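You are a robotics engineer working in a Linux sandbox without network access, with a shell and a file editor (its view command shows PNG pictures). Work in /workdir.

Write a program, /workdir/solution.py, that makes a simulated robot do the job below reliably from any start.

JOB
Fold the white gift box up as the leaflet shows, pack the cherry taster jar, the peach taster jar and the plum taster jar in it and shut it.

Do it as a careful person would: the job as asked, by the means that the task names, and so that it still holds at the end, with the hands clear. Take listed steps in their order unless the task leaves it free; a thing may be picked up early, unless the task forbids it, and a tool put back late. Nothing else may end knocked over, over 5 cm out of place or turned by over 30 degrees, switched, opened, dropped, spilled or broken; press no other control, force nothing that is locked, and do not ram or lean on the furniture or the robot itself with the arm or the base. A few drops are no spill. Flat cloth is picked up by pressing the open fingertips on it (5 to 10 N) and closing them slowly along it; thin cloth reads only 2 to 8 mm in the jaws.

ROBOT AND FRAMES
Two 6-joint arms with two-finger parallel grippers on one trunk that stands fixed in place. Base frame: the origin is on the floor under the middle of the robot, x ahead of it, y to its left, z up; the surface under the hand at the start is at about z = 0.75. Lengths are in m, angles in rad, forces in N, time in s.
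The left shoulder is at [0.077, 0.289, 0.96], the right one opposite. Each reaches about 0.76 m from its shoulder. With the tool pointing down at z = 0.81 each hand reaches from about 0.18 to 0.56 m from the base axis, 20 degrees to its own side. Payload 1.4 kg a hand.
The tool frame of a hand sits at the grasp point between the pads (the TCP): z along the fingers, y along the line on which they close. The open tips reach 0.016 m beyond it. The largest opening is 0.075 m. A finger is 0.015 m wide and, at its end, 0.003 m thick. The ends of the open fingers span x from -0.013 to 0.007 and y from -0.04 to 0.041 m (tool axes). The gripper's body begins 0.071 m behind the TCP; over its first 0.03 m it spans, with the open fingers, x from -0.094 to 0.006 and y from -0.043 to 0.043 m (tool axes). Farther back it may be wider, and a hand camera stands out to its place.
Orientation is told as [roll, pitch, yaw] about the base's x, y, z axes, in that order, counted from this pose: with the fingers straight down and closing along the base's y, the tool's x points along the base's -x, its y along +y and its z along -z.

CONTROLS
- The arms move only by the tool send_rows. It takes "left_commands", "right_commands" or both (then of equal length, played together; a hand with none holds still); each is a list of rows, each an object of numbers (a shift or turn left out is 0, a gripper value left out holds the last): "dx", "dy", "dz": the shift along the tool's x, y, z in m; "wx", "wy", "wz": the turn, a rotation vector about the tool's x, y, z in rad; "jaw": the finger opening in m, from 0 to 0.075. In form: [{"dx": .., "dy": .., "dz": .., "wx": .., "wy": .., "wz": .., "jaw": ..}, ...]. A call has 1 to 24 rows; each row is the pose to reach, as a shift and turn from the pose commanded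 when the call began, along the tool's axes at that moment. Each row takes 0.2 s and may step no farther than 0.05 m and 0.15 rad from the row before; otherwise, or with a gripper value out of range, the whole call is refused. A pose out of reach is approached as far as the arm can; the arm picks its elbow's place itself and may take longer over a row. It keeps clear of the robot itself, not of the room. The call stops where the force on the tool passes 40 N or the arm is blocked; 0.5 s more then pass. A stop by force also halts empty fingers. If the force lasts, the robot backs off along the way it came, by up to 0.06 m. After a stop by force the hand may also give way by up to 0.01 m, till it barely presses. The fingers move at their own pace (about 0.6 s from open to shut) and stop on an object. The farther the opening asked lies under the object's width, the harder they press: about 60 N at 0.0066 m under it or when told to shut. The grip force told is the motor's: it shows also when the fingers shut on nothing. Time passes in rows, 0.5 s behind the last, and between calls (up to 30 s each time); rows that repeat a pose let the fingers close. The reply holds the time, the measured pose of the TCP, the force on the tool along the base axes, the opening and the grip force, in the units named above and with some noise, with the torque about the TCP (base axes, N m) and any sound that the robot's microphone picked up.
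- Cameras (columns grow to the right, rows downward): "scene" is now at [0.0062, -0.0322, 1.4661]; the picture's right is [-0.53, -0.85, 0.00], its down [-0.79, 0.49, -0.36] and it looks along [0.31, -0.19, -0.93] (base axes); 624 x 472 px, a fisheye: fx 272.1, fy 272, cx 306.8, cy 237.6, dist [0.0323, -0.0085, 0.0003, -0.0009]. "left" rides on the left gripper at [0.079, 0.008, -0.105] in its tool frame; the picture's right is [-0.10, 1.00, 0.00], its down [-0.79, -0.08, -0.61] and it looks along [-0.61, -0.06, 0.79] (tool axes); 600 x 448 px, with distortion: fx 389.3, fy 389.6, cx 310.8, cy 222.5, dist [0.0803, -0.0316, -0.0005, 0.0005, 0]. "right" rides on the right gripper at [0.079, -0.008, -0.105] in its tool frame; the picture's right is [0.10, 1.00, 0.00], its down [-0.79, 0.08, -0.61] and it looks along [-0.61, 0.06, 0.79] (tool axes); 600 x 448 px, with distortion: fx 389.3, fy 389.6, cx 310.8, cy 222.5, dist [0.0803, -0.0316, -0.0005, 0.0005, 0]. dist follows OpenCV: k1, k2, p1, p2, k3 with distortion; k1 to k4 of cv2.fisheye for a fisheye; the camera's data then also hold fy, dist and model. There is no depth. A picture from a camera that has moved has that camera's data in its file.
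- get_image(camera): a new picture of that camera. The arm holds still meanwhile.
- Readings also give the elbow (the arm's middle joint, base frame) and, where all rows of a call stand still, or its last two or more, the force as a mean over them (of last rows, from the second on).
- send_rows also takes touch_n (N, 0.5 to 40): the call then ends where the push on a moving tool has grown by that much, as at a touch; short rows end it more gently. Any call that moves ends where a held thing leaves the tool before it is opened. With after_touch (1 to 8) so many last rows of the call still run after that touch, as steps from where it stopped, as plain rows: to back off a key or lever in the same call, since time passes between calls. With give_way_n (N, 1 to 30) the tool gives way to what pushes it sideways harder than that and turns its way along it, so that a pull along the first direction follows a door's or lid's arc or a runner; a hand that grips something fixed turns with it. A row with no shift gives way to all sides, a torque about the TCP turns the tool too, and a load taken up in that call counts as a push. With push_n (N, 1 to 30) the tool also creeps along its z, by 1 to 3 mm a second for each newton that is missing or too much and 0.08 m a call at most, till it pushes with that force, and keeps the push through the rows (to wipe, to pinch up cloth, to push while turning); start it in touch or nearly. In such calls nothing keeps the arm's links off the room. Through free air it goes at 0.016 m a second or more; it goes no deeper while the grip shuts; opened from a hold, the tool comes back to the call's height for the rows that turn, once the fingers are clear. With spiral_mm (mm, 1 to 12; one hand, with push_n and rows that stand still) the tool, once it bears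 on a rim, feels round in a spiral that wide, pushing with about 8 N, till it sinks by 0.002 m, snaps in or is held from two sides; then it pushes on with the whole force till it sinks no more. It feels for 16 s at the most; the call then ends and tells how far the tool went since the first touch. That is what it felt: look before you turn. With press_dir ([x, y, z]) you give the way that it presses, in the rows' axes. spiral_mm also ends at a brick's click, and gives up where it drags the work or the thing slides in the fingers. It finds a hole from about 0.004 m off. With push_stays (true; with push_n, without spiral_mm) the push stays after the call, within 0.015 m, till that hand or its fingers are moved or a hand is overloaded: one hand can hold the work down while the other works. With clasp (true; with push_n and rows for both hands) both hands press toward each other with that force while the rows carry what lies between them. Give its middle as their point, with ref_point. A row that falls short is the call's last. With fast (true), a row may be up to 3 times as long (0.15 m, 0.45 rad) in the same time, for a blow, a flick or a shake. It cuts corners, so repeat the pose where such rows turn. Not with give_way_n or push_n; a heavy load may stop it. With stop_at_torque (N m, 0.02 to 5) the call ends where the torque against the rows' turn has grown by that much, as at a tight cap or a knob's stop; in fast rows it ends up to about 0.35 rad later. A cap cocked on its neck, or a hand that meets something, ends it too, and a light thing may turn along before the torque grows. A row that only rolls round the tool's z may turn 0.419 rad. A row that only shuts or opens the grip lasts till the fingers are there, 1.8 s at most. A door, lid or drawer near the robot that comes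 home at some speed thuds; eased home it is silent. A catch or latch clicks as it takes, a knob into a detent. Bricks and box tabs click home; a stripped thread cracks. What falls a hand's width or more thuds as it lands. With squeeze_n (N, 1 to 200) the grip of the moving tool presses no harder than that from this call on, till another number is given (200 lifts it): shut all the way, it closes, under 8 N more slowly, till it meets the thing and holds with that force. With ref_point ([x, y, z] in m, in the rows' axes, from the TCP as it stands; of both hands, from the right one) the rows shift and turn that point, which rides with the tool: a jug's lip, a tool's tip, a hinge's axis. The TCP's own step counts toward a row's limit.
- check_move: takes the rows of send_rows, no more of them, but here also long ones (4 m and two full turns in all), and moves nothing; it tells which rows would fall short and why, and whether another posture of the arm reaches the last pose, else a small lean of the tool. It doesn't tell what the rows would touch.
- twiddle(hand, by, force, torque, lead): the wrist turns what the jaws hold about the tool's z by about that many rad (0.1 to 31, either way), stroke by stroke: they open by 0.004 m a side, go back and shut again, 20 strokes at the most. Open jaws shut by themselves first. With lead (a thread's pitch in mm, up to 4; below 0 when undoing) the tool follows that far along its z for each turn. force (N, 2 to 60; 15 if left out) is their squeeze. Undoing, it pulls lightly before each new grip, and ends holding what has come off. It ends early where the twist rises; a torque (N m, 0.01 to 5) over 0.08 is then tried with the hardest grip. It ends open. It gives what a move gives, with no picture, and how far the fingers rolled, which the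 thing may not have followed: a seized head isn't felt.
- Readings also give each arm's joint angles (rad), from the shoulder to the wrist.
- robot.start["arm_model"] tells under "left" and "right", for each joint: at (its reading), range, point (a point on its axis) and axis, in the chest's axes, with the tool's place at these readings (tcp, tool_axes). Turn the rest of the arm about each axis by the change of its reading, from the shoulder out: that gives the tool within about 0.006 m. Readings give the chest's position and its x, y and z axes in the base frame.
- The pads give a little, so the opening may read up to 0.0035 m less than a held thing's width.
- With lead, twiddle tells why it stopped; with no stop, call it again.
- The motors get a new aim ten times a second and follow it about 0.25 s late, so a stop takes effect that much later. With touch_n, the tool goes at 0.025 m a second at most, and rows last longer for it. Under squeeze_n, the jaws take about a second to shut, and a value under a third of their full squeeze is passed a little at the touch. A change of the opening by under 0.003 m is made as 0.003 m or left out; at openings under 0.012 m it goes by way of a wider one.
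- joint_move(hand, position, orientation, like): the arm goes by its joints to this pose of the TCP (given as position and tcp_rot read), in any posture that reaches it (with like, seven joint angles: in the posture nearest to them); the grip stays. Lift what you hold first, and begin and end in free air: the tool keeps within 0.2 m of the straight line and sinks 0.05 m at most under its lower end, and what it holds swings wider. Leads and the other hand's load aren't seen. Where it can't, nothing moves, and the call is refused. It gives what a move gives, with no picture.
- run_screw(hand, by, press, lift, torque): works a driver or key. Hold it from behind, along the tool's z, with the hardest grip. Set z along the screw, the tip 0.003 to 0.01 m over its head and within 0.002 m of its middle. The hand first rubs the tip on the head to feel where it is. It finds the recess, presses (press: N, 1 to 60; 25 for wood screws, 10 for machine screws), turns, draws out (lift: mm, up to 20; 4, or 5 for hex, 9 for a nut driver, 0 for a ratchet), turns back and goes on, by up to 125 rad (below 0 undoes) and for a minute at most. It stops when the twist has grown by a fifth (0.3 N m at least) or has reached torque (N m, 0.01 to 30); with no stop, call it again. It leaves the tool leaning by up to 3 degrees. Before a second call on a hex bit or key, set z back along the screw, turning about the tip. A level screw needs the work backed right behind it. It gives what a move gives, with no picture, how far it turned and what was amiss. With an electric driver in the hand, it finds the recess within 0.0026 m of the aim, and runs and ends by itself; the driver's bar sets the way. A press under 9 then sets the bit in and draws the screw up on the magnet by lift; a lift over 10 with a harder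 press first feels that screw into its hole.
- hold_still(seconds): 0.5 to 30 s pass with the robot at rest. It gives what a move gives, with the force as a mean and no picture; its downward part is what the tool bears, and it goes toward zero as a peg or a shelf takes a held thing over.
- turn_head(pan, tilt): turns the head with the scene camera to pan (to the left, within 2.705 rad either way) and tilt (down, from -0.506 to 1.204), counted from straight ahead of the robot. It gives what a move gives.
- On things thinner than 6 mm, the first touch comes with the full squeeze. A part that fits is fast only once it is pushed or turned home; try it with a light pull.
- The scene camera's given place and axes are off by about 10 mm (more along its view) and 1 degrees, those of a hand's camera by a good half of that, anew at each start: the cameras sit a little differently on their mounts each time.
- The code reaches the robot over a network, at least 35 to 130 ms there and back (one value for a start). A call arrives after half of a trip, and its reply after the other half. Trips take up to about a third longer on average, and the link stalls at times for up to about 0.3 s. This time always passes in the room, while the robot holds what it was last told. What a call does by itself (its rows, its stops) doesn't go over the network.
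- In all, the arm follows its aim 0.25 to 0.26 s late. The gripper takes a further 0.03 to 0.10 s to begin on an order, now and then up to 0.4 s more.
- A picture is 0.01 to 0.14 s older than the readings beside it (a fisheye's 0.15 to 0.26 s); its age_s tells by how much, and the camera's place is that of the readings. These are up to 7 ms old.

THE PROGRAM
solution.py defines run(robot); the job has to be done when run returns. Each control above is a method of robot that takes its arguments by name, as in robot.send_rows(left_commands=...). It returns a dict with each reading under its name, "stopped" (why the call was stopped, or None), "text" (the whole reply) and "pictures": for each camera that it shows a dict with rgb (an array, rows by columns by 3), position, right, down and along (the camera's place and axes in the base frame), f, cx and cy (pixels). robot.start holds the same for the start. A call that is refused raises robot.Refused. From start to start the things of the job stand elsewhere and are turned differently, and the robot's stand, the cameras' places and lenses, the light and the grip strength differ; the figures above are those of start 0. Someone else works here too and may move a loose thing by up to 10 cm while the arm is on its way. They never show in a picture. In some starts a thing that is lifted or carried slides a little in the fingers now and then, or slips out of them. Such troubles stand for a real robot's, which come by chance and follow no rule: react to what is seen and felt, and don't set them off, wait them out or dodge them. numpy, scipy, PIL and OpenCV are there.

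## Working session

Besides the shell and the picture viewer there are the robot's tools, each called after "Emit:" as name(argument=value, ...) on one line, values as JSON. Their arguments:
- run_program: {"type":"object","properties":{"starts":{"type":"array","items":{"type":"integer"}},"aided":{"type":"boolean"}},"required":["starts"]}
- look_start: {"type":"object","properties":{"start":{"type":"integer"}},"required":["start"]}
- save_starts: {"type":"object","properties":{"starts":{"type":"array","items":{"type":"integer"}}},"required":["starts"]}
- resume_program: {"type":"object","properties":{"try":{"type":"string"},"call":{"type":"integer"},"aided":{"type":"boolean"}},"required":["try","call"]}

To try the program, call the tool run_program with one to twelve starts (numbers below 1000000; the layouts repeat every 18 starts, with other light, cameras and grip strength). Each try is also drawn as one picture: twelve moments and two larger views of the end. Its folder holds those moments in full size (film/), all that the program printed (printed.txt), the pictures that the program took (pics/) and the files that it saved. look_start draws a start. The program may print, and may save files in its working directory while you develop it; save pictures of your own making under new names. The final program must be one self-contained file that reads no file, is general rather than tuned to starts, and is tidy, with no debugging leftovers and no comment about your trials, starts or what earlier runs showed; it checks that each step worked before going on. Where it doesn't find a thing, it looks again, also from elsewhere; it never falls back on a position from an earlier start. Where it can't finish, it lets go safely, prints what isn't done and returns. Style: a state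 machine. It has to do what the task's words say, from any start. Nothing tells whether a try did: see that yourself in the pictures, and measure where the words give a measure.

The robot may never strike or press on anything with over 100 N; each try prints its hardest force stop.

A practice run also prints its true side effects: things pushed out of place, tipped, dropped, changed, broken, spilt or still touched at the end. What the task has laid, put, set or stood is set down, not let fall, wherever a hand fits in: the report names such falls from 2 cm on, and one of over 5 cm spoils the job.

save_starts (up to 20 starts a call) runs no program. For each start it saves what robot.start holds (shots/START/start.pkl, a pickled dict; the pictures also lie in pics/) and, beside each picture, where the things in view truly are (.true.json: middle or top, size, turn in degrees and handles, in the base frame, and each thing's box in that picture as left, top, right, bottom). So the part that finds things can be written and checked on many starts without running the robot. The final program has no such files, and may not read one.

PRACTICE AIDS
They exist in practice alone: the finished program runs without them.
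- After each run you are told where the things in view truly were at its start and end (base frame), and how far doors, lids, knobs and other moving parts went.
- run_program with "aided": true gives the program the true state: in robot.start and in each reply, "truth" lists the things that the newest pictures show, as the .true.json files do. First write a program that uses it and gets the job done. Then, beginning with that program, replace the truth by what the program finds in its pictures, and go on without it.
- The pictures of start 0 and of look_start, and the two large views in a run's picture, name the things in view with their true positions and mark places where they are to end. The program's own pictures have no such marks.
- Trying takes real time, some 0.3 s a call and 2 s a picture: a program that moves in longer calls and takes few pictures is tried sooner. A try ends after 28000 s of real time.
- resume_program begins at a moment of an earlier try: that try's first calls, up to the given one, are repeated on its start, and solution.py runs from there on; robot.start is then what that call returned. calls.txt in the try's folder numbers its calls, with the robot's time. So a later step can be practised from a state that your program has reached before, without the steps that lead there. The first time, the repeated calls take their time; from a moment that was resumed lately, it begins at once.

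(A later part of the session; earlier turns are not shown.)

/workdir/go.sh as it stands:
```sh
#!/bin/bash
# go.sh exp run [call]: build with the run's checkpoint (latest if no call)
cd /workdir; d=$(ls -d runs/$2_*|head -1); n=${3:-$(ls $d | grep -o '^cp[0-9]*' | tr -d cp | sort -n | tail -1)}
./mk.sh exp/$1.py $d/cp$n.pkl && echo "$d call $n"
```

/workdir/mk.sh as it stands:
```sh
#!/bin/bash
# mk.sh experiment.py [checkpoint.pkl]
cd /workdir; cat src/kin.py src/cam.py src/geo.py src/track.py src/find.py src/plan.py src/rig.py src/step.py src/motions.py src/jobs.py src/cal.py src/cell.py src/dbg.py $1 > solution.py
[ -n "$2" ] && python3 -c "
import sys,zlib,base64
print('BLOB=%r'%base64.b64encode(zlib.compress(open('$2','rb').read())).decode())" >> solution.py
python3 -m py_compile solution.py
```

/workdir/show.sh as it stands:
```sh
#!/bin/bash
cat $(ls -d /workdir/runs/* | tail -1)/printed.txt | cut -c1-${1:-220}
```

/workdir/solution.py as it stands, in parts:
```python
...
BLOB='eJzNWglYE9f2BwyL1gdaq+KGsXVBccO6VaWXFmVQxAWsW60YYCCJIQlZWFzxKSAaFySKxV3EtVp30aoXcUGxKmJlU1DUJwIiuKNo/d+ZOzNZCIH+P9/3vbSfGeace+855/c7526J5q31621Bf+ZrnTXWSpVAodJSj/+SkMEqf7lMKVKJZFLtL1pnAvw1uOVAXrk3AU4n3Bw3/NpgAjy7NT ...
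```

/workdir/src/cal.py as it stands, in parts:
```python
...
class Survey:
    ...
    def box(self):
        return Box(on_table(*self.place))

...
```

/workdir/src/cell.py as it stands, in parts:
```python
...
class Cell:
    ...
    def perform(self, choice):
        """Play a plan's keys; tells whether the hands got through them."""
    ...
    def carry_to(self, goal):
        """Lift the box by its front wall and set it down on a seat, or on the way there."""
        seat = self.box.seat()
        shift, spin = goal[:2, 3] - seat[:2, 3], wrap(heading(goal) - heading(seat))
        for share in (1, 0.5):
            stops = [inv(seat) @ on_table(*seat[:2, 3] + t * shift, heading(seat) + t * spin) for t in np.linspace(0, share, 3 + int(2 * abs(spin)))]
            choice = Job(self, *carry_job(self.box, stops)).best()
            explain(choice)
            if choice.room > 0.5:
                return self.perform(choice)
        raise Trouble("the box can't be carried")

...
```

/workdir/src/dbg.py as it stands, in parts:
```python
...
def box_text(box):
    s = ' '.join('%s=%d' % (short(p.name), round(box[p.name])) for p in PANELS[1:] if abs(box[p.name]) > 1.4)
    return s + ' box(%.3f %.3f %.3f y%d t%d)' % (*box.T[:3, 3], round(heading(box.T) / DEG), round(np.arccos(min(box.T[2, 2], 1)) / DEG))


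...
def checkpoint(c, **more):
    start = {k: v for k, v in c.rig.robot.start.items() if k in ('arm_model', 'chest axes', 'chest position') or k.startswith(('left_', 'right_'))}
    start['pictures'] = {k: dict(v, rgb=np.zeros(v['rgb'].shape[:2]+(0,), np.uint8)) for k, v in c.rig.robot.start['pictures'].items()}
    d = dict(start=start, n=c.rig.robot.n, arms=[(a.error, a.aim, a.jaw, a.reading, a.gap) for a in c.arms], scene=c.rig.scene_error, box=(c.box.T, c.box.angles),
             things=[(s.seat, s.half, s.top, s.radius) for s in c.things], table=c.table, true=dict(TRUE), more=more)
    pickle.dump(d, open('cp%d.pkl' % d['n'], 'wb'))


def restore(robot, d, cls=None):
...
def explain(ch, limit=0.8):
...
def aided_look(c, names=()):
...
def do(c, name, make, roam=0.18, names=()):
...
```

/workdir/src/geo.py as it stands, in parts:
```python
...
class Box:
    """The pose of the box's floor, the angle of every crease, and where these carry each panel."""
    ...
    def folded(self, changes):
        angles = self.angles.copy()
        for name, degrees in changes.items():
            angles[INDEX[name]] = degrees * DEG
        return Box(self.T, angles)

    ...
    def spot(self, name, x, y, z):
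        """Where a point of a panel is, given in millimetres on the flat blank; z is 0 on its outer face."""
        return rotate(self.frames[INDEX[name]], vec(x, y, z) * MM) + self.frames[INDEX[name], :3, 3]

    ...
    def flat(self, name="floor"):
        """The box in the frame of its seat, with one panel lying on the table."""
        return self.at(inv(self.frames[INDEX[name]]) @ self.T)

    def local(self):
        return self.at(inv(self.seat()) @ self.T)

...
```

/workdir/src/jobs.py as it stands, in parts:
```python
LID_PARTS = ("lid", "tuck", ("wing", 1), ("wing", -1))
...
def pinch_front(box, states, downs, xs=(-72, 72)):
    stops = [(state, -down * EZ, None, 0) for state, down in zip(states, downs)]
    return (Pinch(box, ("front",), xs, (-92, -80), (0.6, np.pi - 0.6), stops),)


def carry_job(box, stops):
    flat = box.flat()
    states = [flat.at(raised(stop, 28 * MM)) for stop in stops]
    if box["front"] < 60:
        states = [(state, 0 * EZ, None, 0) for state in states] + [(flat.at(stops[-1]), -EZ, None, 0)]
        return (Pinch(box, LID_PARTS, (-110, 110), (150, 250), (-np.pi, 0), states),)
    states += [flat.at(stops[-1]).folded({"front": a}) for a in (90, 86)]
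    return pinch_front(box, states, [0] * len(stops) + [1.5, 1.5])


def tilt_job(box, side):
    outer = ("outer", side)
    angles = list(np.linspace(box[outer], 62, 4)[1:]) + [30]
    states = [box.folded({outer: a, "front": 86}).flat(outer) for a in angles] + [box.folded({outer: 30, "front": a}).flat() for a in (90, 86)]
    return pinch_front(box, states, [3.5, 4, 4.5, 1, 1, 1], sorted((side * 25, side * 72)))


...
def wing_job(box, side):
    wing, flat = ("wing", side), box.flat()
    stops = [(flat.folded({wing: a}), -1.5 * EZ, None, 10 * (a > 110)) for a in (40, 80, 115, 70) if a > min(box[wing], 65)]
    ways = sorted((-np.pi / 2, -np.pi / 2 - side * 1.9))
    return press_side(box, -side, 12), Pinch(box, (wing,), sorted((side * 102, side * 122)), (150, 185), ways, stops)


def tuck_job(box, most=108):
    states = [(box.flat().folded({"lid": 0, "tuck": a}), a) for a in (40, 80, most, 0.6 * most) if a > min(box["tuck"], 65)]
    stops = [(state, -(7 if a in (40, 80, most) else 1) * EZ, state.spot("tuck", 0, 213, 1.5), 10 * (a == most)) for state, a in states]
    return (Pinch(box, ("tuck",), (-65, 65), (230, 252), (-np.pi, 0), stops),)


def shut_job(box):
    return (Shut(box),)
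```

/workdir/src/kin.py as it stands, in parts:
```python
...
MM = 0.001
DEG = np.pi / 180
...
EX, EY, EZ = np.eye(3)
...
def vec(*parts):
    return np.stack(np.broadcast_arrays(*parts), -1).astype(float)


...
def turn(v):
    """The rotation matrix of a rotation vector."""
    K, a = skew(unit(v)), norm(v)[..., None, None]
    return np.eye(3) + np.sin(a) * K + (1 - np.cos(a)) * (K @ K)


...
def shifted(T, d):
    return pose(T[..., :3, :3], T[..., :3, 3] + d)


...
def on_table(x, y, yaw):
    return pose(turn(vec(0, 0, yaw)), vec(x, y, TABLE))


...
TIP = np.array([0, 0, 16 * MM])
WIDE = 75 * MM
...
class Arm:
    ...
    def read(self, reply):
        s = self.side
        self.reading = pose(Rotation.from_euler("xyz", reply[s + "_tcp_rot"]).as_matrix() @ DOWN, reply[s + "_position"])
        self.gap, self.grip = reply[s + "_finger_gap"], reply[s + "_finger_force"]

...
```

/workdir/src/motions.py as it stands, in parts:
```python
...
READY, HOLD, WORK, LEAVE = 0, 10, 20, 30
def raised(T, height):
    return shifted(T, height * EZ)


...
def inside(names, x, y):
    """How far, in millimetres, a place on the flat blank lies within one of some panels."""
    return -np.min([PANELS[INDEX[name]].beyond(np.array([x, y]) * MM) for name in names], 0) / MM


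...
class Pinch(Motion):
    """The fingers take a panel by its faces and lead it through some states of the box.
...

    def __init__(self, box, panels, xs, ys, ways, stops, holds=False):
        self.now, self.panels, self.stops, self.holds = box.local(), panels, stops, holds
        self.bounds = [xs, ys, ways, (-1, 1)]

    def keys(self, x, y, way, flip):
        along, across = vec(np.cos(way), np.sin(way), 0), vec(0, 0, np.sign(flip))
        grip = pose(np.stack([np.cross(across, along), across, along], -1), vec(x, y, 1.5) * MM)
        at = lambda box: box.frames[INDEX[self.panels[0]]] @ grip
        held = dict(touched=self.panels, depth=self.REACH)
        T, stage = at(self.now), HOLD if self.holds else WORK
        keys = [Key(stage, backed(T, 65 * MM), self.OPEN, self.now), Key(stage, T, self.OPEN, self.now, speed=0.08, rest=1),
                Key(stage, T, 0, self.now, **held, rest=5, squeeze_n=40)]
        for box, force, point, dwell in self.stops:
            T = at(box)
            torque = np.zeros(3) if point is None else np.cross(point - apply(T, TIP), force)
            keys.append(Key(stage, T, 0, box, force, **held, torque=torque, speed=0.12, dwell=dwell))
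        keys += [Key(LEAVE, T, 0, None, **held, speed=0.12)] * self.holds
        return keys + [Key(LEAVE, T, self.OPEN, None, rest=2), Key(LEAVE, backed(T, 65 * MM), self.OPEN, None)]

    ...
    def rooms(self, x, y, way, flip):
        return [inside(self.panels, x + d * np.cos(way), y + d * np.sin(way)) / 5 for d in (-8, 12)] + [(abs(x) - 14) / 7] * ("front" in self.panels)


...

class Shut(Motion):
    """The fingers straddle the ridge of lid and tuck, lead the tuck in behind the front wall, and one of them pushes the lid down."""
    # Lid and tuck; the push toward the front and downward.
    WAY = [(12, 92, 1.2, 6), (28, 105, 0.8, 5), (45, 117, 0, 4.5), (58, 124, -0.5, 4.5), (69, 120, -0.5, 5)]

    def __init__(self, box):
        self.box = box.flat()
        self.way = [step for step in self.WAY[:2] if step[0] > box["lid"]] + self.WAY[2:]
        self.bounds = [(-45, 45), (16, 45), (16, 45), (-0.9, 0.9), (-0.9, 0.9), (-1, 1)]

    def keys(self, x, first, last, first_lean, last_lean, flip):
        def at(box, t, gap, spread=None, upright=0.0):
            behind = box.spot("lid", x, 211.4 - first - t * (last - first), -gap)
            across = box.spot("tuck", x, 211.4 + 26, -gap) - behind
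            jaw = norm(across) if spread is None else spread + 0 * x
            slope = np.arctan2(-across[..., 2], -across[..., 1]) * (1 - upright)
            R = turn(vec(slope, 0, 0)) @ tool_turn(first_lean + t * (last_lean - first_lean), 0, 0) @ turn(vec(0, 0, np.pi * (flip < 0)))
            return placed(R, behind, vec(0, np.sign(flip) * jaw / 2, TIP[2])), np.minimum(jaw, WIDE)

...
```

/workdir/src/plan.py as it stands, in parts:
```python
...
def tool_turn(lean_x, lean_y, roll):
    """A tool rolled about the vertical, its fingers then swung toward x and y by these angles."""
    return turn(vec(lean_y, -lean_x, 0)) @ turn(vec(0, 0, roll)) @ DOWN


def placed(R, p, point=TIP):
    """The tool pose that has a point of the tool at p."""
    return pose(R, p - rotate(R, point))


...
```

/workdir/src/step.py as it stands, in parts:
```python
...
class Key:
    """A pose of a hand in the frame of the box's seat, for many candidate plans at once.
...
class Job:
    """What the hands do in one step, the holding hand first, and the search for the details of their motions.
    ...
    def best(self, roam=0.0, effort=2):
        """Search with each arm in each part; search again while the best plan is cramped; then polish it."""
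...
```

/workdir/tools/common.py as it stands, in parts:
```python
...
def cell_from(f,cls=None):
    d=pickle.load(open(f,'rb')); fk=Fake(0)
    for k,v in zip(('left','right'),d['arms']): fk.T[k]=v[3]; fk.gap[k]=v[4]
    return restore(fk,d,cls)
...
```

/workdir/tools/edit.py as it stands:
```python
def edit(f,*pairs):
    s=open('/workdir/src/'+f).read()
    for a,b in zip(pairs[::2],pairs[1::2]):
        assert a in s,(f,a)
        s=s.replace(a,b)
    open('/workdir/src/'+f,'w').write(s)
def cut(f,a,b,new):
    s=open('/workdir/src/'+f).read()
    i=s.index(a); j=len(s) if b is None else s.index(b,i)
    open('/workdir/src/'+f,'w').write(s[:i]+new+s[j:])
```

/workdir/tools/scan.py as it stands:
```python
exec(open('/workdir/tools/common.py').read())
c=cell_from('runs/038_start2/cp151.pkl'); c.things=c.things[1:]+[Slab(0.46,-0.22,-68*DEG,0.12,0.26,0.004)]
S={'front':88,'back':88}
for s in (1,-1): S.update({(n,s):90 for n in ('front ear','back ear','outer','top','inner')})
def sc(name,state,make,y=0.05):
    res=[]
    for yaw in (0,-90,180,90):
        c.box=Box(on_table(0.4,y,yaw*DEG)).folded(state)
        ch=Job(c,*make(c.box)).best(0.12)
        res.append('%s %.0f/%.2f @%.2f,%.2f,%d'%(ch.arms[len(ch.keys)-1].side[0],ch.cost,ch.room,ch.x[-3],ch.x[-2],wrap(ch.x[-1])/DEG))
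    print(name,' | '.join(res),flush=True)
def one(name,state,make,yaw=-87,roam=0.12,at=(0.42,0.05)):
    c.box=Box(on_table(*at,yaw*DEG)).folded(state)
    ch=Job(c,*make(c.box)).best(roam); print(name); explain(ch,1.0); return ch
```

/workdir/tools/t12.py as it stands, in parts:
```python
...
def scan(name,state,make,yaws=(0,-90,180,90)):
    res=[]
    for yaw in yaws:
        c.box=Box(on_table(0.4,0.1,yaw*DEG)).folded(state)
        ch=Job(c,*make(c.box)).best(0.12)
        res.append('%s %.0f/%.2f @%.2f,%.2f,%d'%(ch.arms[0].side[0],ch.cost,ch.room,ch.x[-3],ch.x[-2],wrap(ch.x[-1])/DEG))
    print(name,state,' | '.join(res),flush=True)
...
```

```bash
cd /workdir; cat > exp/e35.py <<'E'
def run(robot):
    global VERBOSE
    c=restore(robot,BLOB)
    VERBOSE=2
    do(c,'tuck',tuck_job)
E
./go.sh e35 059; cat > /tmp/s.py <<'E'
exec(open('/workdir/tools/common.py').read())
c=cell_from('runs/059_start2/cp490.pkl'); print(box_text(c.box))
for job in (tuck_job,):
    t=time.time(); ch=Job(c,*job(c.box)).best(); explain(ch); print(time.time()-t)
    ch=Job(c,*job(c.box)).best(0.18); explain(ch)
c.box=c.box.folded({'tuck':64})
for job in (shut_job,):
    t=time.time(); ch=Job(c,*job(c.box)).best(); explain(ch); print(time.time()-t)
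    ch=Job(c,*job(c.box)).best(0.18); explain(ch)
E
OMP_NUM_THREADS=1 python3 /tmp/s.py
```

```text
runs/059_start2 call 490
F=90 B=89 TK=2 rfe=89 rbe=89 rW=67 rO=89 rT=85 rI=94 lfe=89 lbe=89 lW=67 lO=90 lT=84 lI=96 box(0.413 -0.023 0.749 y-85 t0)
  r cost 343.3 room -1.48 flaws 0.5 seat 0.0; 0.5 lee -1.5; 0.3 box(h0) 0.8 b32; 0.4 box(h0) 0.5 b29; 0.5 box(h0) -1.0 b33; 0.6 box(h0) 0.7 b32; 0.7 box(h0) -0.2 b33
  x 63 242 -2.93 -0.05 0.41 -0.02 -1.48
1.6418166160583496
  r cost 2.7 room 1.06 flaws 0.2 seat 1.4
  x 0.54 249 -2.51 0.93 0.49 0.09 -2.38
  l cost 1863.1 room -6.48 flaws 5.1 seat 0.0; 0.0 lee -6.5; 0.1 obst 0.6 b59; 0.0 box(h0) -1.3 b0; 0.1 box(h0) 0.5 b58; 0.2 box(h0) 0.2 b58
  x 45 16 27 0.90 -0.11 0.18 0.41 -0.02 -1.48
1.6973423957824707
  l cost 0.3 room 1.58 flaws 0.2 seat 0.1
  x -0.20 29 28 0.26 0.12 0.26 0.40 -0.01 -0.63
```

```bash
cd /workdir; python3 - <<'E'
exec(open('tools/edit.py').read())
edit('jobs.py','''    flat = box.flat()
    states = [flat.at(raised(stop, 28 * MM)) for stop in stops]
''','''    flat = box.flat()
    if min(box["outer", 1], box["outer", -1]) > 80:
        return pinch_front(box, [flat.at(stop) for stop in stops], [0.5] * len(stops))
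    states = [flat.at(raised(stop, 28 * MM)) for stop in stops]
''')
E
cat > exp/e35.py <<'E'
def run(robot):
    global VERBOSE
    c=restore(robot,BLOB)
    VERBOSE=1
    do(c,'tuck',tuck_job)
    if c.box['tuck']<50: return
    for _ in range(3):
        ch=Job(c,*shut_job(c.box)).best(); explain(ch)
        if ch.room>0.8 and ch.cost<20: break
        far=Job(c,*shut_job(c.box)).best(0.18); c.carry_to(far.seat); aided_look(c)
    checkpoint(c,**c.more)
    VERBOSE=2
    do(c,'shut',shut_job)
E
./go.sh e35 059
```

```text
runs/059_start2 call 490
```

Emit:
resume_program(try="059_start2", call=490, aided=true)

```text
start 2: the program crashed; ended at 1305 s after 39 calls; force stops 0; side effects: none; picture: runs/060_start2/film.png
truly, at the start (base frame, m): white gift box middle [0.389, 0.171, 0.751], turned -64.0 degrees; cherry taster jar middle [0.385, -0.25, 0.773], turned -68.0 degrees; white gift box inside top [0.393, 0.173, 0.753], turned -64.0 degrees; peach taster jar middle [0.459, -0.22, 0.773], turned -68.0 degrees; plum taster jar middle [0.533, -0.189, 0.773], turned -68.0 degrees; white gift box front wall middle [0.315, 0.136, 0.751], turned to 0.0 degrees (shut 90.0, open 0.0); white gift box right front ear middle [0.365, 0.035, 0.751], turned to -0.0 degrees (shut 90.0, open 0.0); white gift box left front ear middle [0.267, 0.238, 0.751], turned to -0.0 degrees (shut 90.0, open 0.0); white gift box right outer wall middle [0.443, 0.06, 0.751], turned to -0.0 degrees (shut 90.0, open 0.0); white gift box left outer wall middle [0.335, 0.283, 0.751], turned to -0.0 degrees (shut 90.0, open 0.0); white gift box back wall middle [0.463, 0.207, 0.751], turned to -0.0 degrees (shut 90.0, open 0.0); white gift box right wall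 top middle [0.458, 0.029, 0.751], turned to -0.0 degrees (shut 90.0, open 0.0); white gift box left wall top middle [0.32, 0.313, 0.751], turned to -0.0 degrees (shut 90.0, open 0.0); white gift box right back ear middle [0.51, 0.105, 0.751], turned to 0.0 degrees (shut 90.0, open 0.0); white gift box right inner wall middle [0.472, 0.0, 0.751], turned to -0.0 degrees (shut 90.0, open 0.0); white gift box left back ear middle [0.412, 0.308, 0.751], turned to 0.0 degrees (shut 90.0, open 0.0)
truly, at the end (base frame, m): white gift box middle [0.503, 0.079, 0.751], turned -141.0 degrees; cherry taster jar middle [0.385, -0.25, 0.773], turned -68.0 degrees; white gift box inside top [0.506, 0.076, 0.753], turned -141.0 degrees; peach taster jar middle [0.459, -0.22, 0.773], turned -68.0 degrees; white gift box right lid wing middle [0.447, 0.004, 0.859], turned to 66.0 degrees (shut 90.0, open 0.0); white gift box right wall top middle [0.433, 0.022, 0.813], turned to 85.3 degrees (shut 90.0, open 0.0); white gift box right outer wall middle [0.431, 0.02, 0.782], turned to 89.6 degrees (shut 90.0, open 0.0); white gift box right inner wall middle [0.436, 0.024, 0.783], turned to 94.0 degrees (shut 90.0, open 0.0); white gift box lid middle [0.53, 0.046, 0.862], turned to 7.2 degrees (shut 90.0, open 0.0); white gift box back wall middle [0.535, 0.04, 0.782], turned to 91.2 degrees (shut 90.0, open 0.0); white gift box tuck flap middle [0.511, 0.07, 0.925], turned to 51.4 degrees (shut 90.0, open 0.0); white gift box front wall middle [0.471, 0.119, 0.782], turned to 90.2 degrees (shut 90.0, open 0.0); taster jar tray middle [0.459, -0.22, 0.755], turned -68.0 degrees; white gift box left wall top middle [0.573, 0.136, 0.813], turned to 84.0 degrees (shut 90.0, open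 0.0); white gift box left lid wing middle [0.587, 0.119, 0.859], turned to 67.9 degrees (shut 90.0, open 0.0); white gift box left inner wall middle [0.57, 0.134, 0.784], turned to 95.3 degrees (shut 90.0, open 0.0)
truly, parts that move: white gift box front wall turns from 90 (shut) to 0 (open) degrees: 0 at the start, 0 to 90.2 on the way, 90.2 at the end; white gift box right front ear turns from 90 (shut) to 0 (open) degrees: -0 at the start, -0 to 89.4 on the way, 89.4 at the end; white gift box left front ear turns from 90 (shut) to 0 (open) degrees: -0 at the start, -0 to 89.5 on the way, 89.5 at the end; white gift box right outer wall turns from 90 (shut) to 0 (open) degrees: -0 at the start, -0 to 89.6 on the way, 89.6 at the end; white gift box left outer wall turns from 90 (shut) to 0 (open) degrees: -0 at the start, -0 to 89.6 on the way, 89.6 at the end; white gift box back wall turns from 90 (shut) to 0 (open) degrees: -0 at the start, -0 to 91.3 on the way, 91.2 at the end; white gift box right wall top turns from 90 (shut) to 0 (open) degrees: -0 at the start, -0 to 85.3 on the way, 85.3 at the end; white gift box left wall top turns from 90 (shut) to 0 (open) degrees: -0 at the start, -0 to 84 on the way, 84 at the end
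9 rW=67 rO=90 rT=85 rI=94 lfe=90 lbe=89 lW=68 lO=90 lT=83 lI=96 box(0.479 0.092 0.750 y-140 t0) share 0.71 off [-0.4 -0.1 -0.2  0.2 -2.4  0.2]
tuck 1s
  r cost 1.1 room 1.01 flaws 0.2 seat 0.0
  x 4.55 252 -2.57 0.16 0.48 0.09 -2.44
1276 key 1 r -8,53,194 F -2,0,-1 g26 | F=90 B=90 lT=83 lI=96 lW=68 rO=90 rT=85 rI=94 rW=67 (486 98 y-139 t0) 
1278 key 2 r -10,54,196 F 0,0,0 g2 | F=90 B=90 lT=83 lI=96 lW=68 rO=90 rT=85 rI=94 rW=67 (487 98 y-139 t1) 
1281 key 4 r -15,18,163 F 4,-1,-5 g2 | F=90 B=91 L=17 TK=59 lT=84 lW=68 rfe=89 rO=90 rT=85 rI=94 rW=67 (512 76 y-138 t0) 
1293 key 5 r -10,21,145 F 1,0,-5 g2 | F=90 B=91 L=18 TK=88 lT=84 lW=70 rfe=89 rO=90 rT=85 rI=94 rW=66 (509 70 y-140 t0) 
1295 key 6 r -10,25,176 F 0,0,-1 g2 | F=90 B=91 L=10 TK=53 lT=84 lW=68 rfe=89 rO=90 rT=85 rI=94 rW=66 (503 79 y-141 t0) 
1297 key 7 r -9,25,174 F 1,0,0 g26 | F=90 B=91 L=7 TK=51 lT=84 lW=68 rfe=89 rO=90 rT=85 rI=94 rW=66 (503 79 y-141 t0) 
1298 key 8 r 45,-5,188 F 2,-1,1 g26 | F=90 B=91 L=7 TK=51 lT=84 lW=68 rfe=89 rO=90 rT=85 rI=94 rW=66 (503 79 y-141 t0) 
look 529: F=91 B=91 L=7 TK=51 rfe=89 rbe=89 rW=66 rO=90 rT=86 rI=94 lfe=90 lbe=89 lW=68 lO=91 lT=84 lI=95 box(0.494 0.075 0.749 y-141 t0) share 0.63 off [-0.3 -0.1  0.4 -1.  -0.9 -0.9]
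  r cost 161.9 room -1.89 flaws 7.4 seat 0.0; 0.9 lag -1.9
  x 45 28 45 -0.51 -0.31 -0.25 0.49 0.07 -2.46
  l cost 62.0 room 0.39 flaws 0.2 seat 0.0; 0.0 box(h0) 0.4 b39; 0.1 box(h0) 0.5 b59; 0.2 box(h0) 0.5 b59; 0.3 box(h0) 0.5 b59; 0.4 box(h0) 0.6 b53; 0.5 box(h0) 0.6 b53; 0.6 box(h0) 0.6 b53; 0.7 box(h0) 0.6 b53; 0.8 box(h0) 0.6 b53; 0.9 box(h0) 0.4 b39
  x 27 -92 2.52 -0.47 0.49 0.07 -2.46
  r cost 43.9 room 0.29 flaws 0.2 seat 0.0; 0.0 box(h0) 0.3 b39; 0.1 box(h0) 0.7 b53; 0.2 box(h0) 0.7 b53; 0.3 box(h0) 0.7 b53; 0.4 box(h0) 0.7 b53; 0.5 box(h0) 0.7 b53; 0.6 box(h0) 0.7 b53; 0.7 box(h0) 0.7 b53; 0.8 box(h0) 0.7 b53; 0.9 box(h0) 0.3 b39
  x 24 -92 2.51 -0.40 0.49 0.07 -2.46
Traceback (most recent call last):
  File "solution.py", line 1957, in run
    far=Job(c,*shut_job(c.box)).best(0.18); c.carry_to(far.seat); aided_look(c)
                                            ~~~~~~~~~~^^^^^^^^^^
  File "solution.py", line 1731, in carry_to
    raise Trouble("the box can't be carried")
<run_path>.Trouble: the box can't be carried
```

```bash
cd /workdir; ./show.sh 200 | head -24; ls runs/060_start2 runs/060_start2/film
```

```text
tuck 1s
  r cost 343.3 room -1.48 flaws 0.5 seat 0.0; 0.5 lee -1.5; 0.3 box(h0) 0.8 b32; 0.4 box(h0) 0.5 b29; 0.5 box(h0) -1.0 b33; 0.6 box(h0) 0.7 b32; 0.7 box(h0) -0.2 b33
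  x 63 242 -2.93 -0.05 0.41 -0.02 -1.48
  r cost 2.7 room 1.06 flaws 0.2 seat 1.4
  x 0.54 249 -2.51 0.93 0.49 0.09 -2.38
  r cost 25.7 room 0.17 flaws 0.0 seat 0.0; 0 own; 0.1 box(h0) 0.2 b59; 0.2 box(h0) 0.2 b59; 0.3 box(h0) 0.2 b59
  x 19 -92 1.94 -0.14 0.41 -0.02 -1.48
  l cost 2.7 room 0.90 flaws 0.0 seat 0.0
  x 36 -92 1.54 0.13 0.41 -0.02 -1.48
1226 key 1 l 37,-51,27 F 0,0,0 g26 | F=90 B=89 lT=83 lI=96 lW=68 rO=90 rT=85 rW=67 (421 -20 y-84 t0) 
1228 key 2 l 37,-51,25 F 0,0,0 g2 | F=90 B=89 lT=83 lI=96 lW=68 rO=90 rT=85 rW=67 (421 -20 y-84 t0) 
1230 key 6 l -40,-22,25 F 0,0,0 g2 | F=90 B=89 lT=83 lI=96 lW=68 rO=90 rT=85 rW=67 (453 33 y-109 t0) 
1231 key 7 l -43,-22,24 F 0,0,1 g26 | F=90 B=89 lT=83 lI=96 lW=68 rO=90 rT=85 rW=67 (453 33 y-109 t0) 
1233 key 8 l -45,-21,86 F 0,-1,2 g26 | F=90 B=89 lT=83 lI=96 lW=68 rO=90 rT=85 rW=67 (453 33 y-109 t0) 
look 502: F=90 B=89 TK=2 rfe=89 rbe=89 rW=67 rO=89 rT=85 rI=94 lfe=89 lbe=89 lW=69 lO=90 lT=83 lI=96 box(0.445 0.029 0.750 y-110 t0) share 0.86 off [-0.2  0.2 -0.  -0.7 -0.5  0.1]
tuck 1s
  r cost 191.6 room -1.82 flaws 0.1 seat 0.0; 0.5 lee -1.8; 0.1 box(h0) 0.4 b58; 0.2 box(h0) 0.4 b58; 0.3 box(h0) 0.4 b58; 0.4 box(h0) 0.5 b58; 0.5 box(h0) -0.1 b58; 0.6 box(h0) 0.5 b58; 0.7 box(h0) 0
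  x -44 252 -2.24 0.78 0.44 0.03 -1.91
  r cost 1.3 room 1.03 flaws 0.2 seat 0.5
  x 5.69 251 -2.56 0.99 0.48 0.10 -2.43
  r cost 0.0 room 1.60 flaws 0.0 seat 0.0
  x 64 -85 1.78 -0.16 0.44 0.03 -1.91
1251 key 1 r 62,-50,23 F 0,0,-1 g27 | F=90 B=89 lfe=89 lT=83 lI=96 rbe=89 rO=90 rT=85 rI=94 rW=67 (453 33 y-109 t0) 
1254 key 2 r 62,-50,22 F 0,0,-1 g2 | F=90 B=89 lfe=89 lT=83 lI=96 rbe=89 rO=90 rT=85 rI=94 rW=67 (454 32 y-110 t0) 
runs/060_start2:
calls.txt
cp529.pkl
film
film.png
look502.pkl
look514.pkl
look529.pkl
pics
printed.txt
solution.py

runs/060_start2/film:
00_1126s.png
01_1186s.png
02_1186s.png
03_1213s.png
04_1213s.png
05_1239s.png
06_1239s.png
07_1266s.png
08_1266s.png
09_1305s.png
10_1305s.png
11_1305s.png
```

View /workdir/runs/060_start2/film.png

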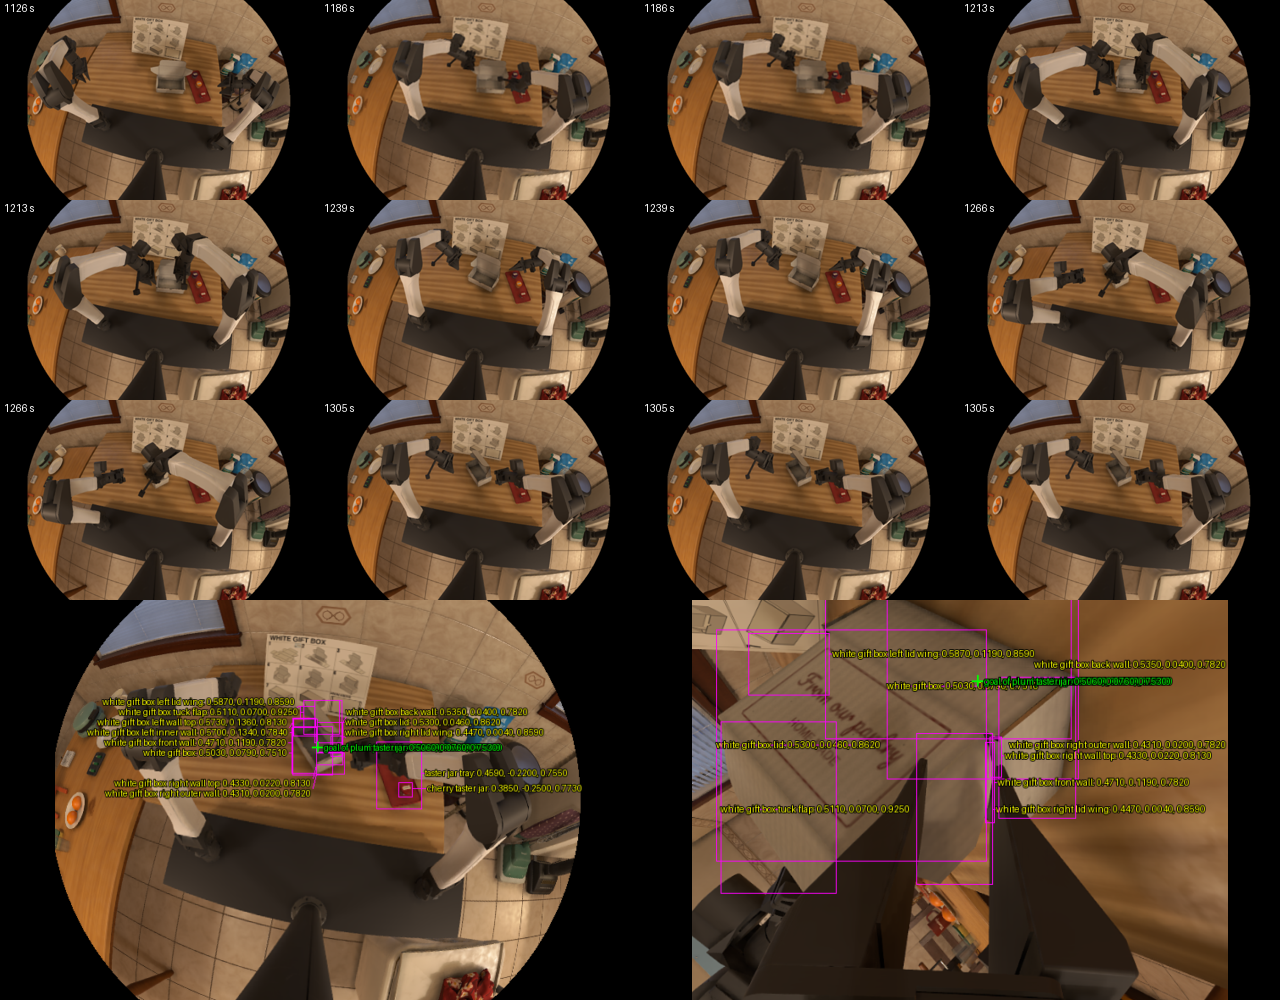

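```bash
cd /workdir; python3 - <<'E'
exec(open('tools/edit.py').read())
cut('jobs.py','def tuck_job','def shut_job','''def tuck_job(box, most=135):
    stops = []
    for a, down in ((40, 8), (70, 10), (100, 10), (most, 10), (0.6 * most, 0)):
        state = box.flat().folded({"lid": 4, "tuck": a})
        stops += [(state, vec(0, 0.16, -1) * down, state.spot("tuck", 0, 213, 1.5), 10 * (a == most))] * int(a > min(box["tuck"], 65))
    return (Pinch(box, ("tuck",), (-68, 68), (228, 254), (-np.pi - 0.4, 0.4), stops),)


''')
E
cat > /tmp/s.py <<'E'
exec(open('/workdir/tools/scan.py').read())
import sys
W={('wing',1):67,('wing',-1):67}
def grid(name,state,make):
    print(name)
    for yaw in (-180,-160,-140,-120,-100):
        row=[]
        for x,y in ((0.36,0.0),(0.42,0.0),(0.36,0.08),(0.42,0.08),(0.48,0.06),(0.42,0.15)):
            c.box=Box(on_table(x,y,yaw*DEG)).folded(state)
            ch=Job(c,*make(c.box)).best(effort=1); row.append('%s%4.0f/%5.2f'%(ch.arms[len(ch.keys)-1].side[0],min(ch.cost,999),ch.room))
        print(yaw,' | '.join(row),flush=True)
if sys.argv[1]=='a':
    grid('tuck flat wings',S,tuck_job)
    grid('tuck folded wings',{**S,**W},tuck_job)
    grid('shut',{**S,**W,'tuck':78},shut_job)
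else:
    grid('wing+ ',S,lambda b:wing_job(b,1))
    grid('wing- ',S,lambda b:wing_job(b,-1))
    grid('wing+ tuck',{**S,'tuck':78},lambda b:wing_job(b,1))
    grid('wing- tuck',{**S,'tuck':78},lambda b:wing_job(b,-1))
E
export OMP_NUM_THREADS=1; python3 /tmp/s.py a > /tmp/a.txt & python3 /tmp/s.py b > /tmp/b.txt; wait; cat /tmp/a.txt /tmp/b.txt
```

```text
tuck flat wings
-180 r 999/-3.04 | r 783/-3.23 | r 999/-3.12 | r 613/-2.52 | r 488/-2.85 | r 497/-1.81
-160 r 999/-5.47 | r 999/-5.07 | r 999/-3.69 | r 956/-3.90 | l 960/-3.94 | r 834/-3.41
-140 r 999/-5.55 | r 999/-6.79 | r 999/-5.05 | r 999/-5.69 | r 999/-5.96 | r 999/-6.20
-120 r 999/-6.04 | r 999/-7.49 | r 999/-6.43 | r 999/-5.15 | r 999/-4.73 | r 999/-5.70
-100 r 999/-4.49 | r 999/-3.54 | r 999/-4.62 | r 999/-4.15 | r 999/-3.47 | r 999/-4.64
tuck folded wings
-180 r 999/-3.16 | r 999/-3.23 | r 999/-2.47 | r 970/-2.52 | r 768/-2.84 | r 850/-1.81
-160 r 999/-6.54 | r 999/-5.39 | r 999/-3.65 | r 999/-3.86 | r 999/-4.75 | r 999/-3.37
-140 r 999/-5.51 | r 999/-6.75 | r 999/-5.18 | r 999/-5.61 | r 999/-5.67 | r 999/-5.79
-120 r 999/-5.98 | r 999/-7.31 | r 999/-6.35 | r 999/-5.20 | r 999/-4.78 | r 999/-5.60
-100 r 999/-4.62 | r 999/-3.90 | r 999/-7.28 | r 999/-4.56 | r 999/-3.92 | r 999/-4.65
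shut
-180 r   1/ 1.52 | r   2/ 1.19 | l   3/ 0.96 | l   2/ 1.55 | l   2/ 1.52 | l   1/ 1.57
-160 r   0/ 1.57 | r   1/ 1.42 | r   5/ 0.76 | r  15/ 0.29 | r 116/-1.44 | l  84/-0.41
-140 r   0/ 1.59 | r   0/ 1.59 | r   1/ 1.17 | r   3/ 0.86 | r  38/-0.38 | r 235/-2.43
-120 r   1/ 1.59 | r   1/ 1.57 | r   1/ 1.52 | r   2/ 1.01 | r  11/ 0.25 | r 120/-1.55
-100 r   2/ 1.50 | r 999/-4.63 | r   2/ 1.48 | r 511/-3.22 | r 999/-11.66 | r 666/-4.06
wing+ 
-180 r  43/ 0.27 | l 276/-1.29 | r  16/ 0.54 | r 544/-1.22 | l 942/-3.44 | l 999/-3.66
-160 l 999/-3.75 | l 999/-3.30 | l 731/-3.15 | l 999/-2.81 | r 999/-5.11 | l 999/-3.83
-140 r 628/-2.79 | r 307/-1.55 | l 999/-1.56 | l 999/-2.15 | r 999/-1.74 | r 999/-5.59
-120 r  10/ 0.66 | r   6/ 0.76 | r  48/ 0.13 | r 124/-0.67 | r 472/-1.59 | r 999/-5.36
-100 r   4/ 0.79 | r   3/ 0.99 | r   5/ 0.79 | r   6/ 0.78 | r   3/ 1.01 | r 191/-1.42
wing- 
-180 r 999/-2.42 | r 999/-9.56 | l 999/-7.68 | l 999/-9.42 | l 999/-11.09 | l 999/-5.12
-160 l 999/-4.14 | l 999/-11.60 | l 999/-2.19 | l 999/-4.98 | l 999/-12.34 | l 999/-8.78
-140 l 999/-5.05 | l 999/-8.74 | l 999/-2.23 | l 999/-4.60 | l 999/-12.21 | l 999/-2.35
-120 l 393/-1.90 | l 999/-4.42 | l 679/-2.74 | l 999/-2.19 | l 999/-7.92 | l 999/-2.36
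-100 l   3/ 1.06 | l   3/ 1.07 | l   9/ 0.74 | l  37/-0.03 | l 999/-4.41 | l 416/-2.05
wing+ tuck
-180 r 255/-0.86 | l 795/-1.69 | r 323/-0.91 | r 840/-1.08 | l 999/-4.00 | l 999/-3.20
-160 r 999/-4.58 | r 999/-3.16 | l 999/-1.26 | r 999/-5.47 | r 999/-4.05 | l 999/-4.81
-140 r 675/-1.43 | r 531/-1.06 | r 984/-2.21 | r 744/-1.40 | r 755/-1.26 | r 999/-1.89
-120 r 296/-1.26 | r 241/-0.77 | r 344/-1.00 | r 429/-0.80 | r 888/-1.57 | r 966/-3.41
-100 r 219/-0.94 | r 128/-0.35 | r 269/-1.48 | r 180/-0.70 | r 139/-0.68 | r 471/-2.05
wing- tuck
-180 r 999/-2.52 | r 999/-10.02 | l 999/-7.59 | l 999/-7.27 | l 999/-11.41 | l 999/-5.30
-160 l 999/-4.16 | l 999/-11.33 | l 999/-2.05 | l 999/-4.63 | l 999/-13.24 | l 999/-5.04
-140 l 999/-4.63 | l 999/-9.43 | l 925/-1.19 | l 999/-4.65 | l 999/-11.82 | l 999/-1.51
-120 l 844/-1.43 | l 999/-4.31 | l 818/-1.26 | l 999/-2.81 | l 999/-9.10 | l 967/-1.18
-100 l 147/-0.51 | l 198/-0.77 | l 281/-1.34 | l 425/-0.78 | l 999/-3.96 | l 760/-1.51
```

```bash
cd /workdir; python3 - <<'E'
exec(open('tools/edit.py').read())
cut('jobs.py','def tuck_job','def shut_job','''def tuck_job(box, most=92):
    stops = []
    for a, down in ((35, 8), (65, 10), (most, 10), (0.6 * most, 0)):
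        state = box.flat().folded({"lid": 6, "tuck": a})
        stops += [(state, vec(0, 0.16, -1) * down, state.spot("tuck", 0, 213, 1.5), 10 * (a == most))] * int(a > min(box["tuck"], 50))
    return (Pinch(box, ("tuck",), (-68, 68), (228, 254), (-np.pi, 0), stops),)


def crimp_job(box):
    return (Crimp(box),)


''')
edit('motions.py','''class Shut(Motion):''','''class Crimp(Motion):
    """One finger pushes the half-folded tuck down, the other sinks behind the lid, and the two squeeze the crease."""
    # Lid and tuck; the opening; the push backward and downward.
    WAY = [(12, 68, 75, 0.5, 6), (12, 88, 70, 1, 7), (8, 110, 56, 1.2, 6.5), (5, 125, 36, 0.5, 6), (3, 145, 25, 0, 4), (0, 165, 13, 0, 1.5)]

    def __init__(self, box):
        self.box = box.flat()
        self.way = [step for step in self.WAY if step[1] > min(box["tuck"] + 5, 120)]
        self.bounds = [(-50, 50), (-0.7, 0.7), (-0.35, 0.35), (-0.3, 0.3), (-1, 1)]

    def keys(self, x, lean_x, lean_y, roll, flip):
        R = tool_turn(lean_x, lean_y, roll) @ turn(vec(0, 0, np.pi * (flip < 0)))
        at = lambda box, jaw, gap: placed(R, box.spot("tuck", x, 211.4 + 38, -gap), vec(0, -np.sign(flip) * jaw / 2, TIP[2]))
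        touch = dict(touched=("lid", "tuck"), depth=60 * MM, speed=0.06, squeeze_n=20)
        T = at(self.box, WIDE, 6)
        keys = [Key(WORK, raised(T, 45 * MM), WIDE, self.box), Key(WORK, T, WIDE, self.box, **touch)]
        for lid, tuck, jaw, back, down in self.way:
            box = self.box.folded({"lid": lid, "tuck": tuck})
            T = at(box, jaw * MM, 1)
            keys.append(Key(WORK, T, jaw * MM, box, vec(0, back, -down), **touch, rest=3 * (tuck > 120), dwell=10 * (tuck > 160)))
        T, box = shifted(T, -24 * MM * EY), box.folded({"lid": 2, "tuck": 98})
        return keys + [Key(WORK, T, WIDE, box, **touch, rest=2), Key(WORK, raised(T, 65 * MM), WIDE, box)]

    def flaws(self, x, lean_x, lean_y, roll, flip):
        return [x / 40, lean_x, 4 * lean_y, 6 * roll]


class Shut(Motion):''')
edit('motions.py','''    WAY = [(12, 92, 1.2, 6), (28, 105, 0.8, 5), (45, 117, 0, 4.5), (58, 124, -0.5, 4.5), (69, 120, -0.5, 5)]''',
'''    WAY = [(12, 112, 1.5, 2), (28, 120, 1.5, 2.5), (45, 122, 1, 3.5), (58, 122, 0.5, 4), (67, 120, 0, 4.5)]''')
E
cat > /tmp/s.py <<'E'
exec(open('/workdir/tools/scan.py').read())
import sys
W={('wing',1):67,('wing',-1):67}
def grid(name,state,make):
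    print(name)
    for yaw in (-150,-130,-110,-100,-90):
        row=[]
        for x,y in ((0.36,0.0),(0.40,0.0),(0.44,0.0),(0.38,0.06),(0.44,0.06),(0.42,0.12)):
            c.box=Box(on_table(x,y,yaw*DEG)).folded(state)
            ch=Job(c,*make(c.box)).best(effort=1); row.append('%s%4.0f/%5.2f'%(ch.arms[len(ch.keys)-1].side[0],min(ch.cost,999),ch.room))
        print(yaw,' | '.join(row),flush=True)
if sys.argv[1]=='a':
    grid('tuck',{**S,**W},tuck_job)
else:
    grid('crimp',{**S,**W,'tuck':52,'lid':4},crimp_job)
    grid('shut',{**S,**W,'tuck':98},shut_job)
E
export OMP_NUM_THREADS=1; python3 /tmp/s.py a > /tmp/a.txt & python3 /tmp/s.py b > /tmp/b.txt; wait; cat /tmp/a.txt /tmp/b.txt
```

```text
tuck
-150 r  87/-0.51 | r   7/ 0.52 | r   1/ 1.19 | r  19/ 0.19 | r   0/ 1.23 | r   2/ 0.76
-130 r 107/-0.58 | r  26/-0.01 | r   7/ 0.47 | r  21/ 0.14 | r   1/ 0.79 | r   1/ 0.80
-110 r  70/-0.67 | r  17/ 0.16 | r  26/-0.01 | r  23/ 0.07 | r  55/-0.70 | r  55/-0.64
-100 r 123/-0.66 | r  73/-0.87 | r  51/-0.28 | r  32/ 0.14 | r 320/-2.12 | r 542/-3.24
-90 r 253/-1.93 | r  81/-0.91 | r  15/ 0.51 | r  64/-0.60 | r  38/ 0.00 | r 335/-2.22
crimp
-150 r   0/ 1.60 | r   0/ 1.60 | r   0/ 1.59 | r   0/ 1.59 | r   0/ 1.59 | l   0/ 1.59
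-130 r   0/ 1.60 | r   0/ 1.59 | r   0/ 1.59 | r   0/ 1.59 | r   0/ 1.58 | l   0/ 1.56
-110 r   0/ 1.60 | r   0/ 1.58 | r   0/ 1.58 | r   0/ 1.58 | r   1/ 1.41 | l   0/ 1.55
-100 r   0/ 1.59 | r   0/ 1.58 | r   0/ 1.52 | l   0/ 1.58 | l   0/ 1.56 | l   0/ 1.57
-90 l   0/ 1.59 | l   0/ 1.58 | l   0/ 1.56 | l   0/ 1.59 | l   0/ 1.57 | l   0/ 1.56
shut
-150 r   0/ 1.59 | r   0/ 1.58 | r   1/ 1.35 | r   1/ 1.30 | r   5/ 0.70 | r 102/-1.29
-130 r   0/ 1.59 | r   0/ 1.59 | r   1/ 1.52 | r   0/ 1.50 | r   2/ 0.98 | r  32/-0.29
-110 r   1/ 1.58 | r   1/ 1.58 | r   2/ 1.44 | r   1/ 1.53 | r   3/ 0.95 | r   9/ 0.34
-100 r   1/ 1.58 | r   2/ 1.54 | r 188/-1.63 | r   2/ 1.48 | r  39/-0.47 | r   9/ 0.42
-90 l   2/ 1.53 | l  21/ 0.23 | l 671/-4.00 | l  25/ 0.29 | l 830/-3.27 | l 804/-3.26
```

```bash
cd /workdir; python3 - <<'E'
exec(open('tools/edit.py').read())
cut('jobs.py','def carry_job','def tilt_job','''def carry_jobs(box, stops):
    """The ways to take the box through some seats: a stiff one is slid, a limp one lifted."""
    flat = box.flat()
    if min(box["outer", 1], box["outer", -1]) > 80:
        states = [(flat.at(stop), -0.5 * EZ, None, 0) for stop in stops]
        wall = lambda side: [(name, side) for name in ("outer", "top", "inner", "front ear", "back ear")]
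        by_side = [(Pinch(box, wall(s), (150 * s,) * 2, (-35, 10), np.pi * (s > 0) + np.array([-1, 1]), states, thickness=9),) for s in (1, -1)]
        return [pinch_front(box, [flat.at(stop) for stop in stops], [0.5] * len(stops))] + by_side
    states = [flat.at(raised(stop, 28 * MM)) for stop in stops]
    if box["front"] < 60:
        states = [(state, 0 * EZ, None, 0) for state in states] + [(flat.at(stops[-1]), -EZ, None, 0)]
        return [(Pinch(box, LID_PARTS, (-110, 110), (150, 250), (-np.pi, 0), states),)]
    states += [flat.at(stops[-1]).folded({"front": a}) for a in (90, 86)]
    return [pinch_front(box, states, [0] * len(stops) + [1.5, 1.5])]


''')
edit('motions.py','''stops, holds=False):
        self.now, self.panels, self.stops, self.holds = box.local(), panels, stops, holds''','''stops, holds=False, thickness=3):
        self.now, self.panels, self.stops, self.holds, self.thickness = box.local(), panels, stops, holds, thickness''',
'vec(x, y, 1.5) * MM)','vec(x, y, self.thickness / 2) * MM)',
'held = dict(touched=self.panels, depth=self.REACH)','held = dict(touched=self.panels, depth=self.REACH, gap=(self.thickness - 3) * MM)',
'''return [inside(self.panels, x + d * np.cos(way), y + d * np.sin(way)) / 5 for d in (-8, 12)] +''','''return [inside(self.panels, x + d * np.cos(way), y + d * np.sin(way)) / 5 for d in (-8, 12)[self.thickness > 3:]] +''')
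edit('cell.py','''            choice = Job(self, *carry_job(self.box, stops)).best()
            explain(choice)
            if choice.room > 0.5:
                return self.perform(choice)
''','''            for motions in carry_jobs(self.box, stops):
                choice = Job(self, *motions).best()
                explain(choice)
                if choice.room > 0.5:
                    return self.perform(choice)
''')
E
cat > /tmp/s.py <<'E'
exec(open('/workdir/tools/common.py').read())
c=cell_from('runs/060_start2/cp529.pkl'); print(box_text(c.box))
ch=Job(c,*crimp_job(c.box)).best(); explain(ch)
c.box=c.box.folded({'tuck':98,'lid':2})
ch=Job(c,*shut_job(c.box)).best(); explain(ch)
ch=Job(c,*shut_job(c.box)).best(0.18); explain(ch)
c.perform=lambda ch:print('perform')
c.carry_to(ch.seat)
E
OMP_NUM_THREADS=1 python3 /tmp/s.py
cat > exp/e36.py <<'E'
def run(robot):
    global VERBOSE
    c=restore(robot,BLOB)
    VERBOSE=2
    do(c,'crimp',crimp_job)
E
./go.sh e36 060
```

```text
F=91 B=91 L=7 TK=51 rfe=89 rbe=89 rW=66 rO=90 rT=86 rI=94 lfe=90 lbe=89 lW=68 lO=91 lT=84 lI=95 box(0.494 0.075 0.749 y-141 t0)
  r cost 0.5 room 1.49 flaws 0.5 seat 0.0
  x 6.10 -0.66 -0.02 0.00 -0.57 0.49 0.07 -2.46
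  r cost 161.8 room -1.89 flaws 7.4 seat 0.0; 0.9 lag -1.9
  x 45 29 45 -0.43 -0.31 -0.61 0.49 0.07 -2.46
  l cost 0.5 room 1.56 flaws 0.2 seat 0.3
  x 2.02 27 28 -0.31 -0.12 -0.74 0.47 0.09 -3.54
  l cost 36.4 room 0.46 flaws 0.0 seat 0.0; 0.0 box(h0) 0.7 b42; 0.1 box(h0) 0.5 b53; 0.2 box(h0) 0.5 b53; 0.3 box(h0) 0.5 b53; 0.4 box(h0) 0.5 b53; 0.5 box(h0) 0.5 b53; 0.6 box(h0) 0.5 b53; 0.7 box(h0) 0.5 b53; 0.8 box(h0) 0.5 b53; 0.9 box(h0) 0.7 b42
  x 69 -92 1.66 -0.48 0.49 0.07 -2.46
  l cost 251.4 room -1.05 flaws 0.2 seat 0.0; 0.9 lee -1.1; 0.1 box(h0) -0.3 b17; 0.2 box(h0) 0.1 b17; 0.3 box(h0) 0.1 b17; 0.4 box(h0) 0.1 b17; 0.5 box(h0) 0.1 b17; 0.6 box(h0) 0.1 b17; 0.7 box(h0) 0.1 b17; 0.8 box(h0) -0.3 b17
  x 150 -31 2.29 0.41 0.49 0.07 -2.46
  l cost 1524.2 room -4.42 flaws 0.2 seat 0.0; 0.9 lee -4.4; 0.7 obst -1.1 b59; 0.1 box(h0) -0.8 b39; 0.2 box(h0) -0.7 b39; 0.3 box(h0) -0.7 b39; 0.4 box(h0) -0.7 b39; 0.5 box(h0) -0.7 b39; 0.6 box(h0) -0.7 b39; 0.7 box(h0) -0.9 b39; 0.8 box(h0) -0.9 b39
  x -150 -32 0.78 -0.45 0.49 0.07 -2.46
  l cost 36.5 room 0.46 flaws 0.0 seat 0.0; 0.0 box(h0) 0.7 b42; 0.1 box(h0) 0.5 b53; 0.2 box(h0) 0.5 b53; 0.3 box(h0) 0.5 b53; 0.4 box(h0) 0.5 b53; 0.5 box(h0) 0.5 b53; 0.6 box(h0) 0.5 b53; 0.7 box(h0) 0.5 b53; 0.8 box(h0) 0.5 b53; 0.9 box(h0) 0.7 b42
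  x 69 -92 1.66 -0.88 0.49 0.07 -2.46
  l cost 22.8 room 0.44 flaws 0.2 seat 0.0; 0.1 box(h0) 0.4 b17; 0.2 box(h0) 0.7 b17; 0.3 box(h0) 0.7 b17; 0.4 box(h0) 0.7 b17; 0.5 box(h0) 0.7 b17; 0.6 box(h0) 0.7 b17; 0.7 box(h0) 0.7 b17; 0.8 box(h0) 0.4 b17
  x 150 -23 2.14 0.47 0.49 0.07 -2.46
  l cost 34.8 room 0.36 flaws 0.2 seat 0.0; 0.1 box(h0) 0.4 b39; 0.2 box(h0) 0.6 b39; 0.3 box(h0) 0.6 b39; 0.4 box(h0) 0.6 b39; 0.5 box(h0) 0.6 b39; 0.6 box(h0) 0.6 b39; 0.7 box(h0) 0.6 b39; 0.8 box(h0) 0.4 b39
  x -150 -23 1.00 -0.22 0.49 0.07 -2.46
runs/060_start2 call 529Traceback (most recent call last):
  File "/tmp/s.py", line 8, in <module>
    c.carry_to(ch.seat)
    ~~~~~~~~~~^^^^^^^^^
  File "<string>", line 102, in carry_to
Trouble: the box can't be carried
```

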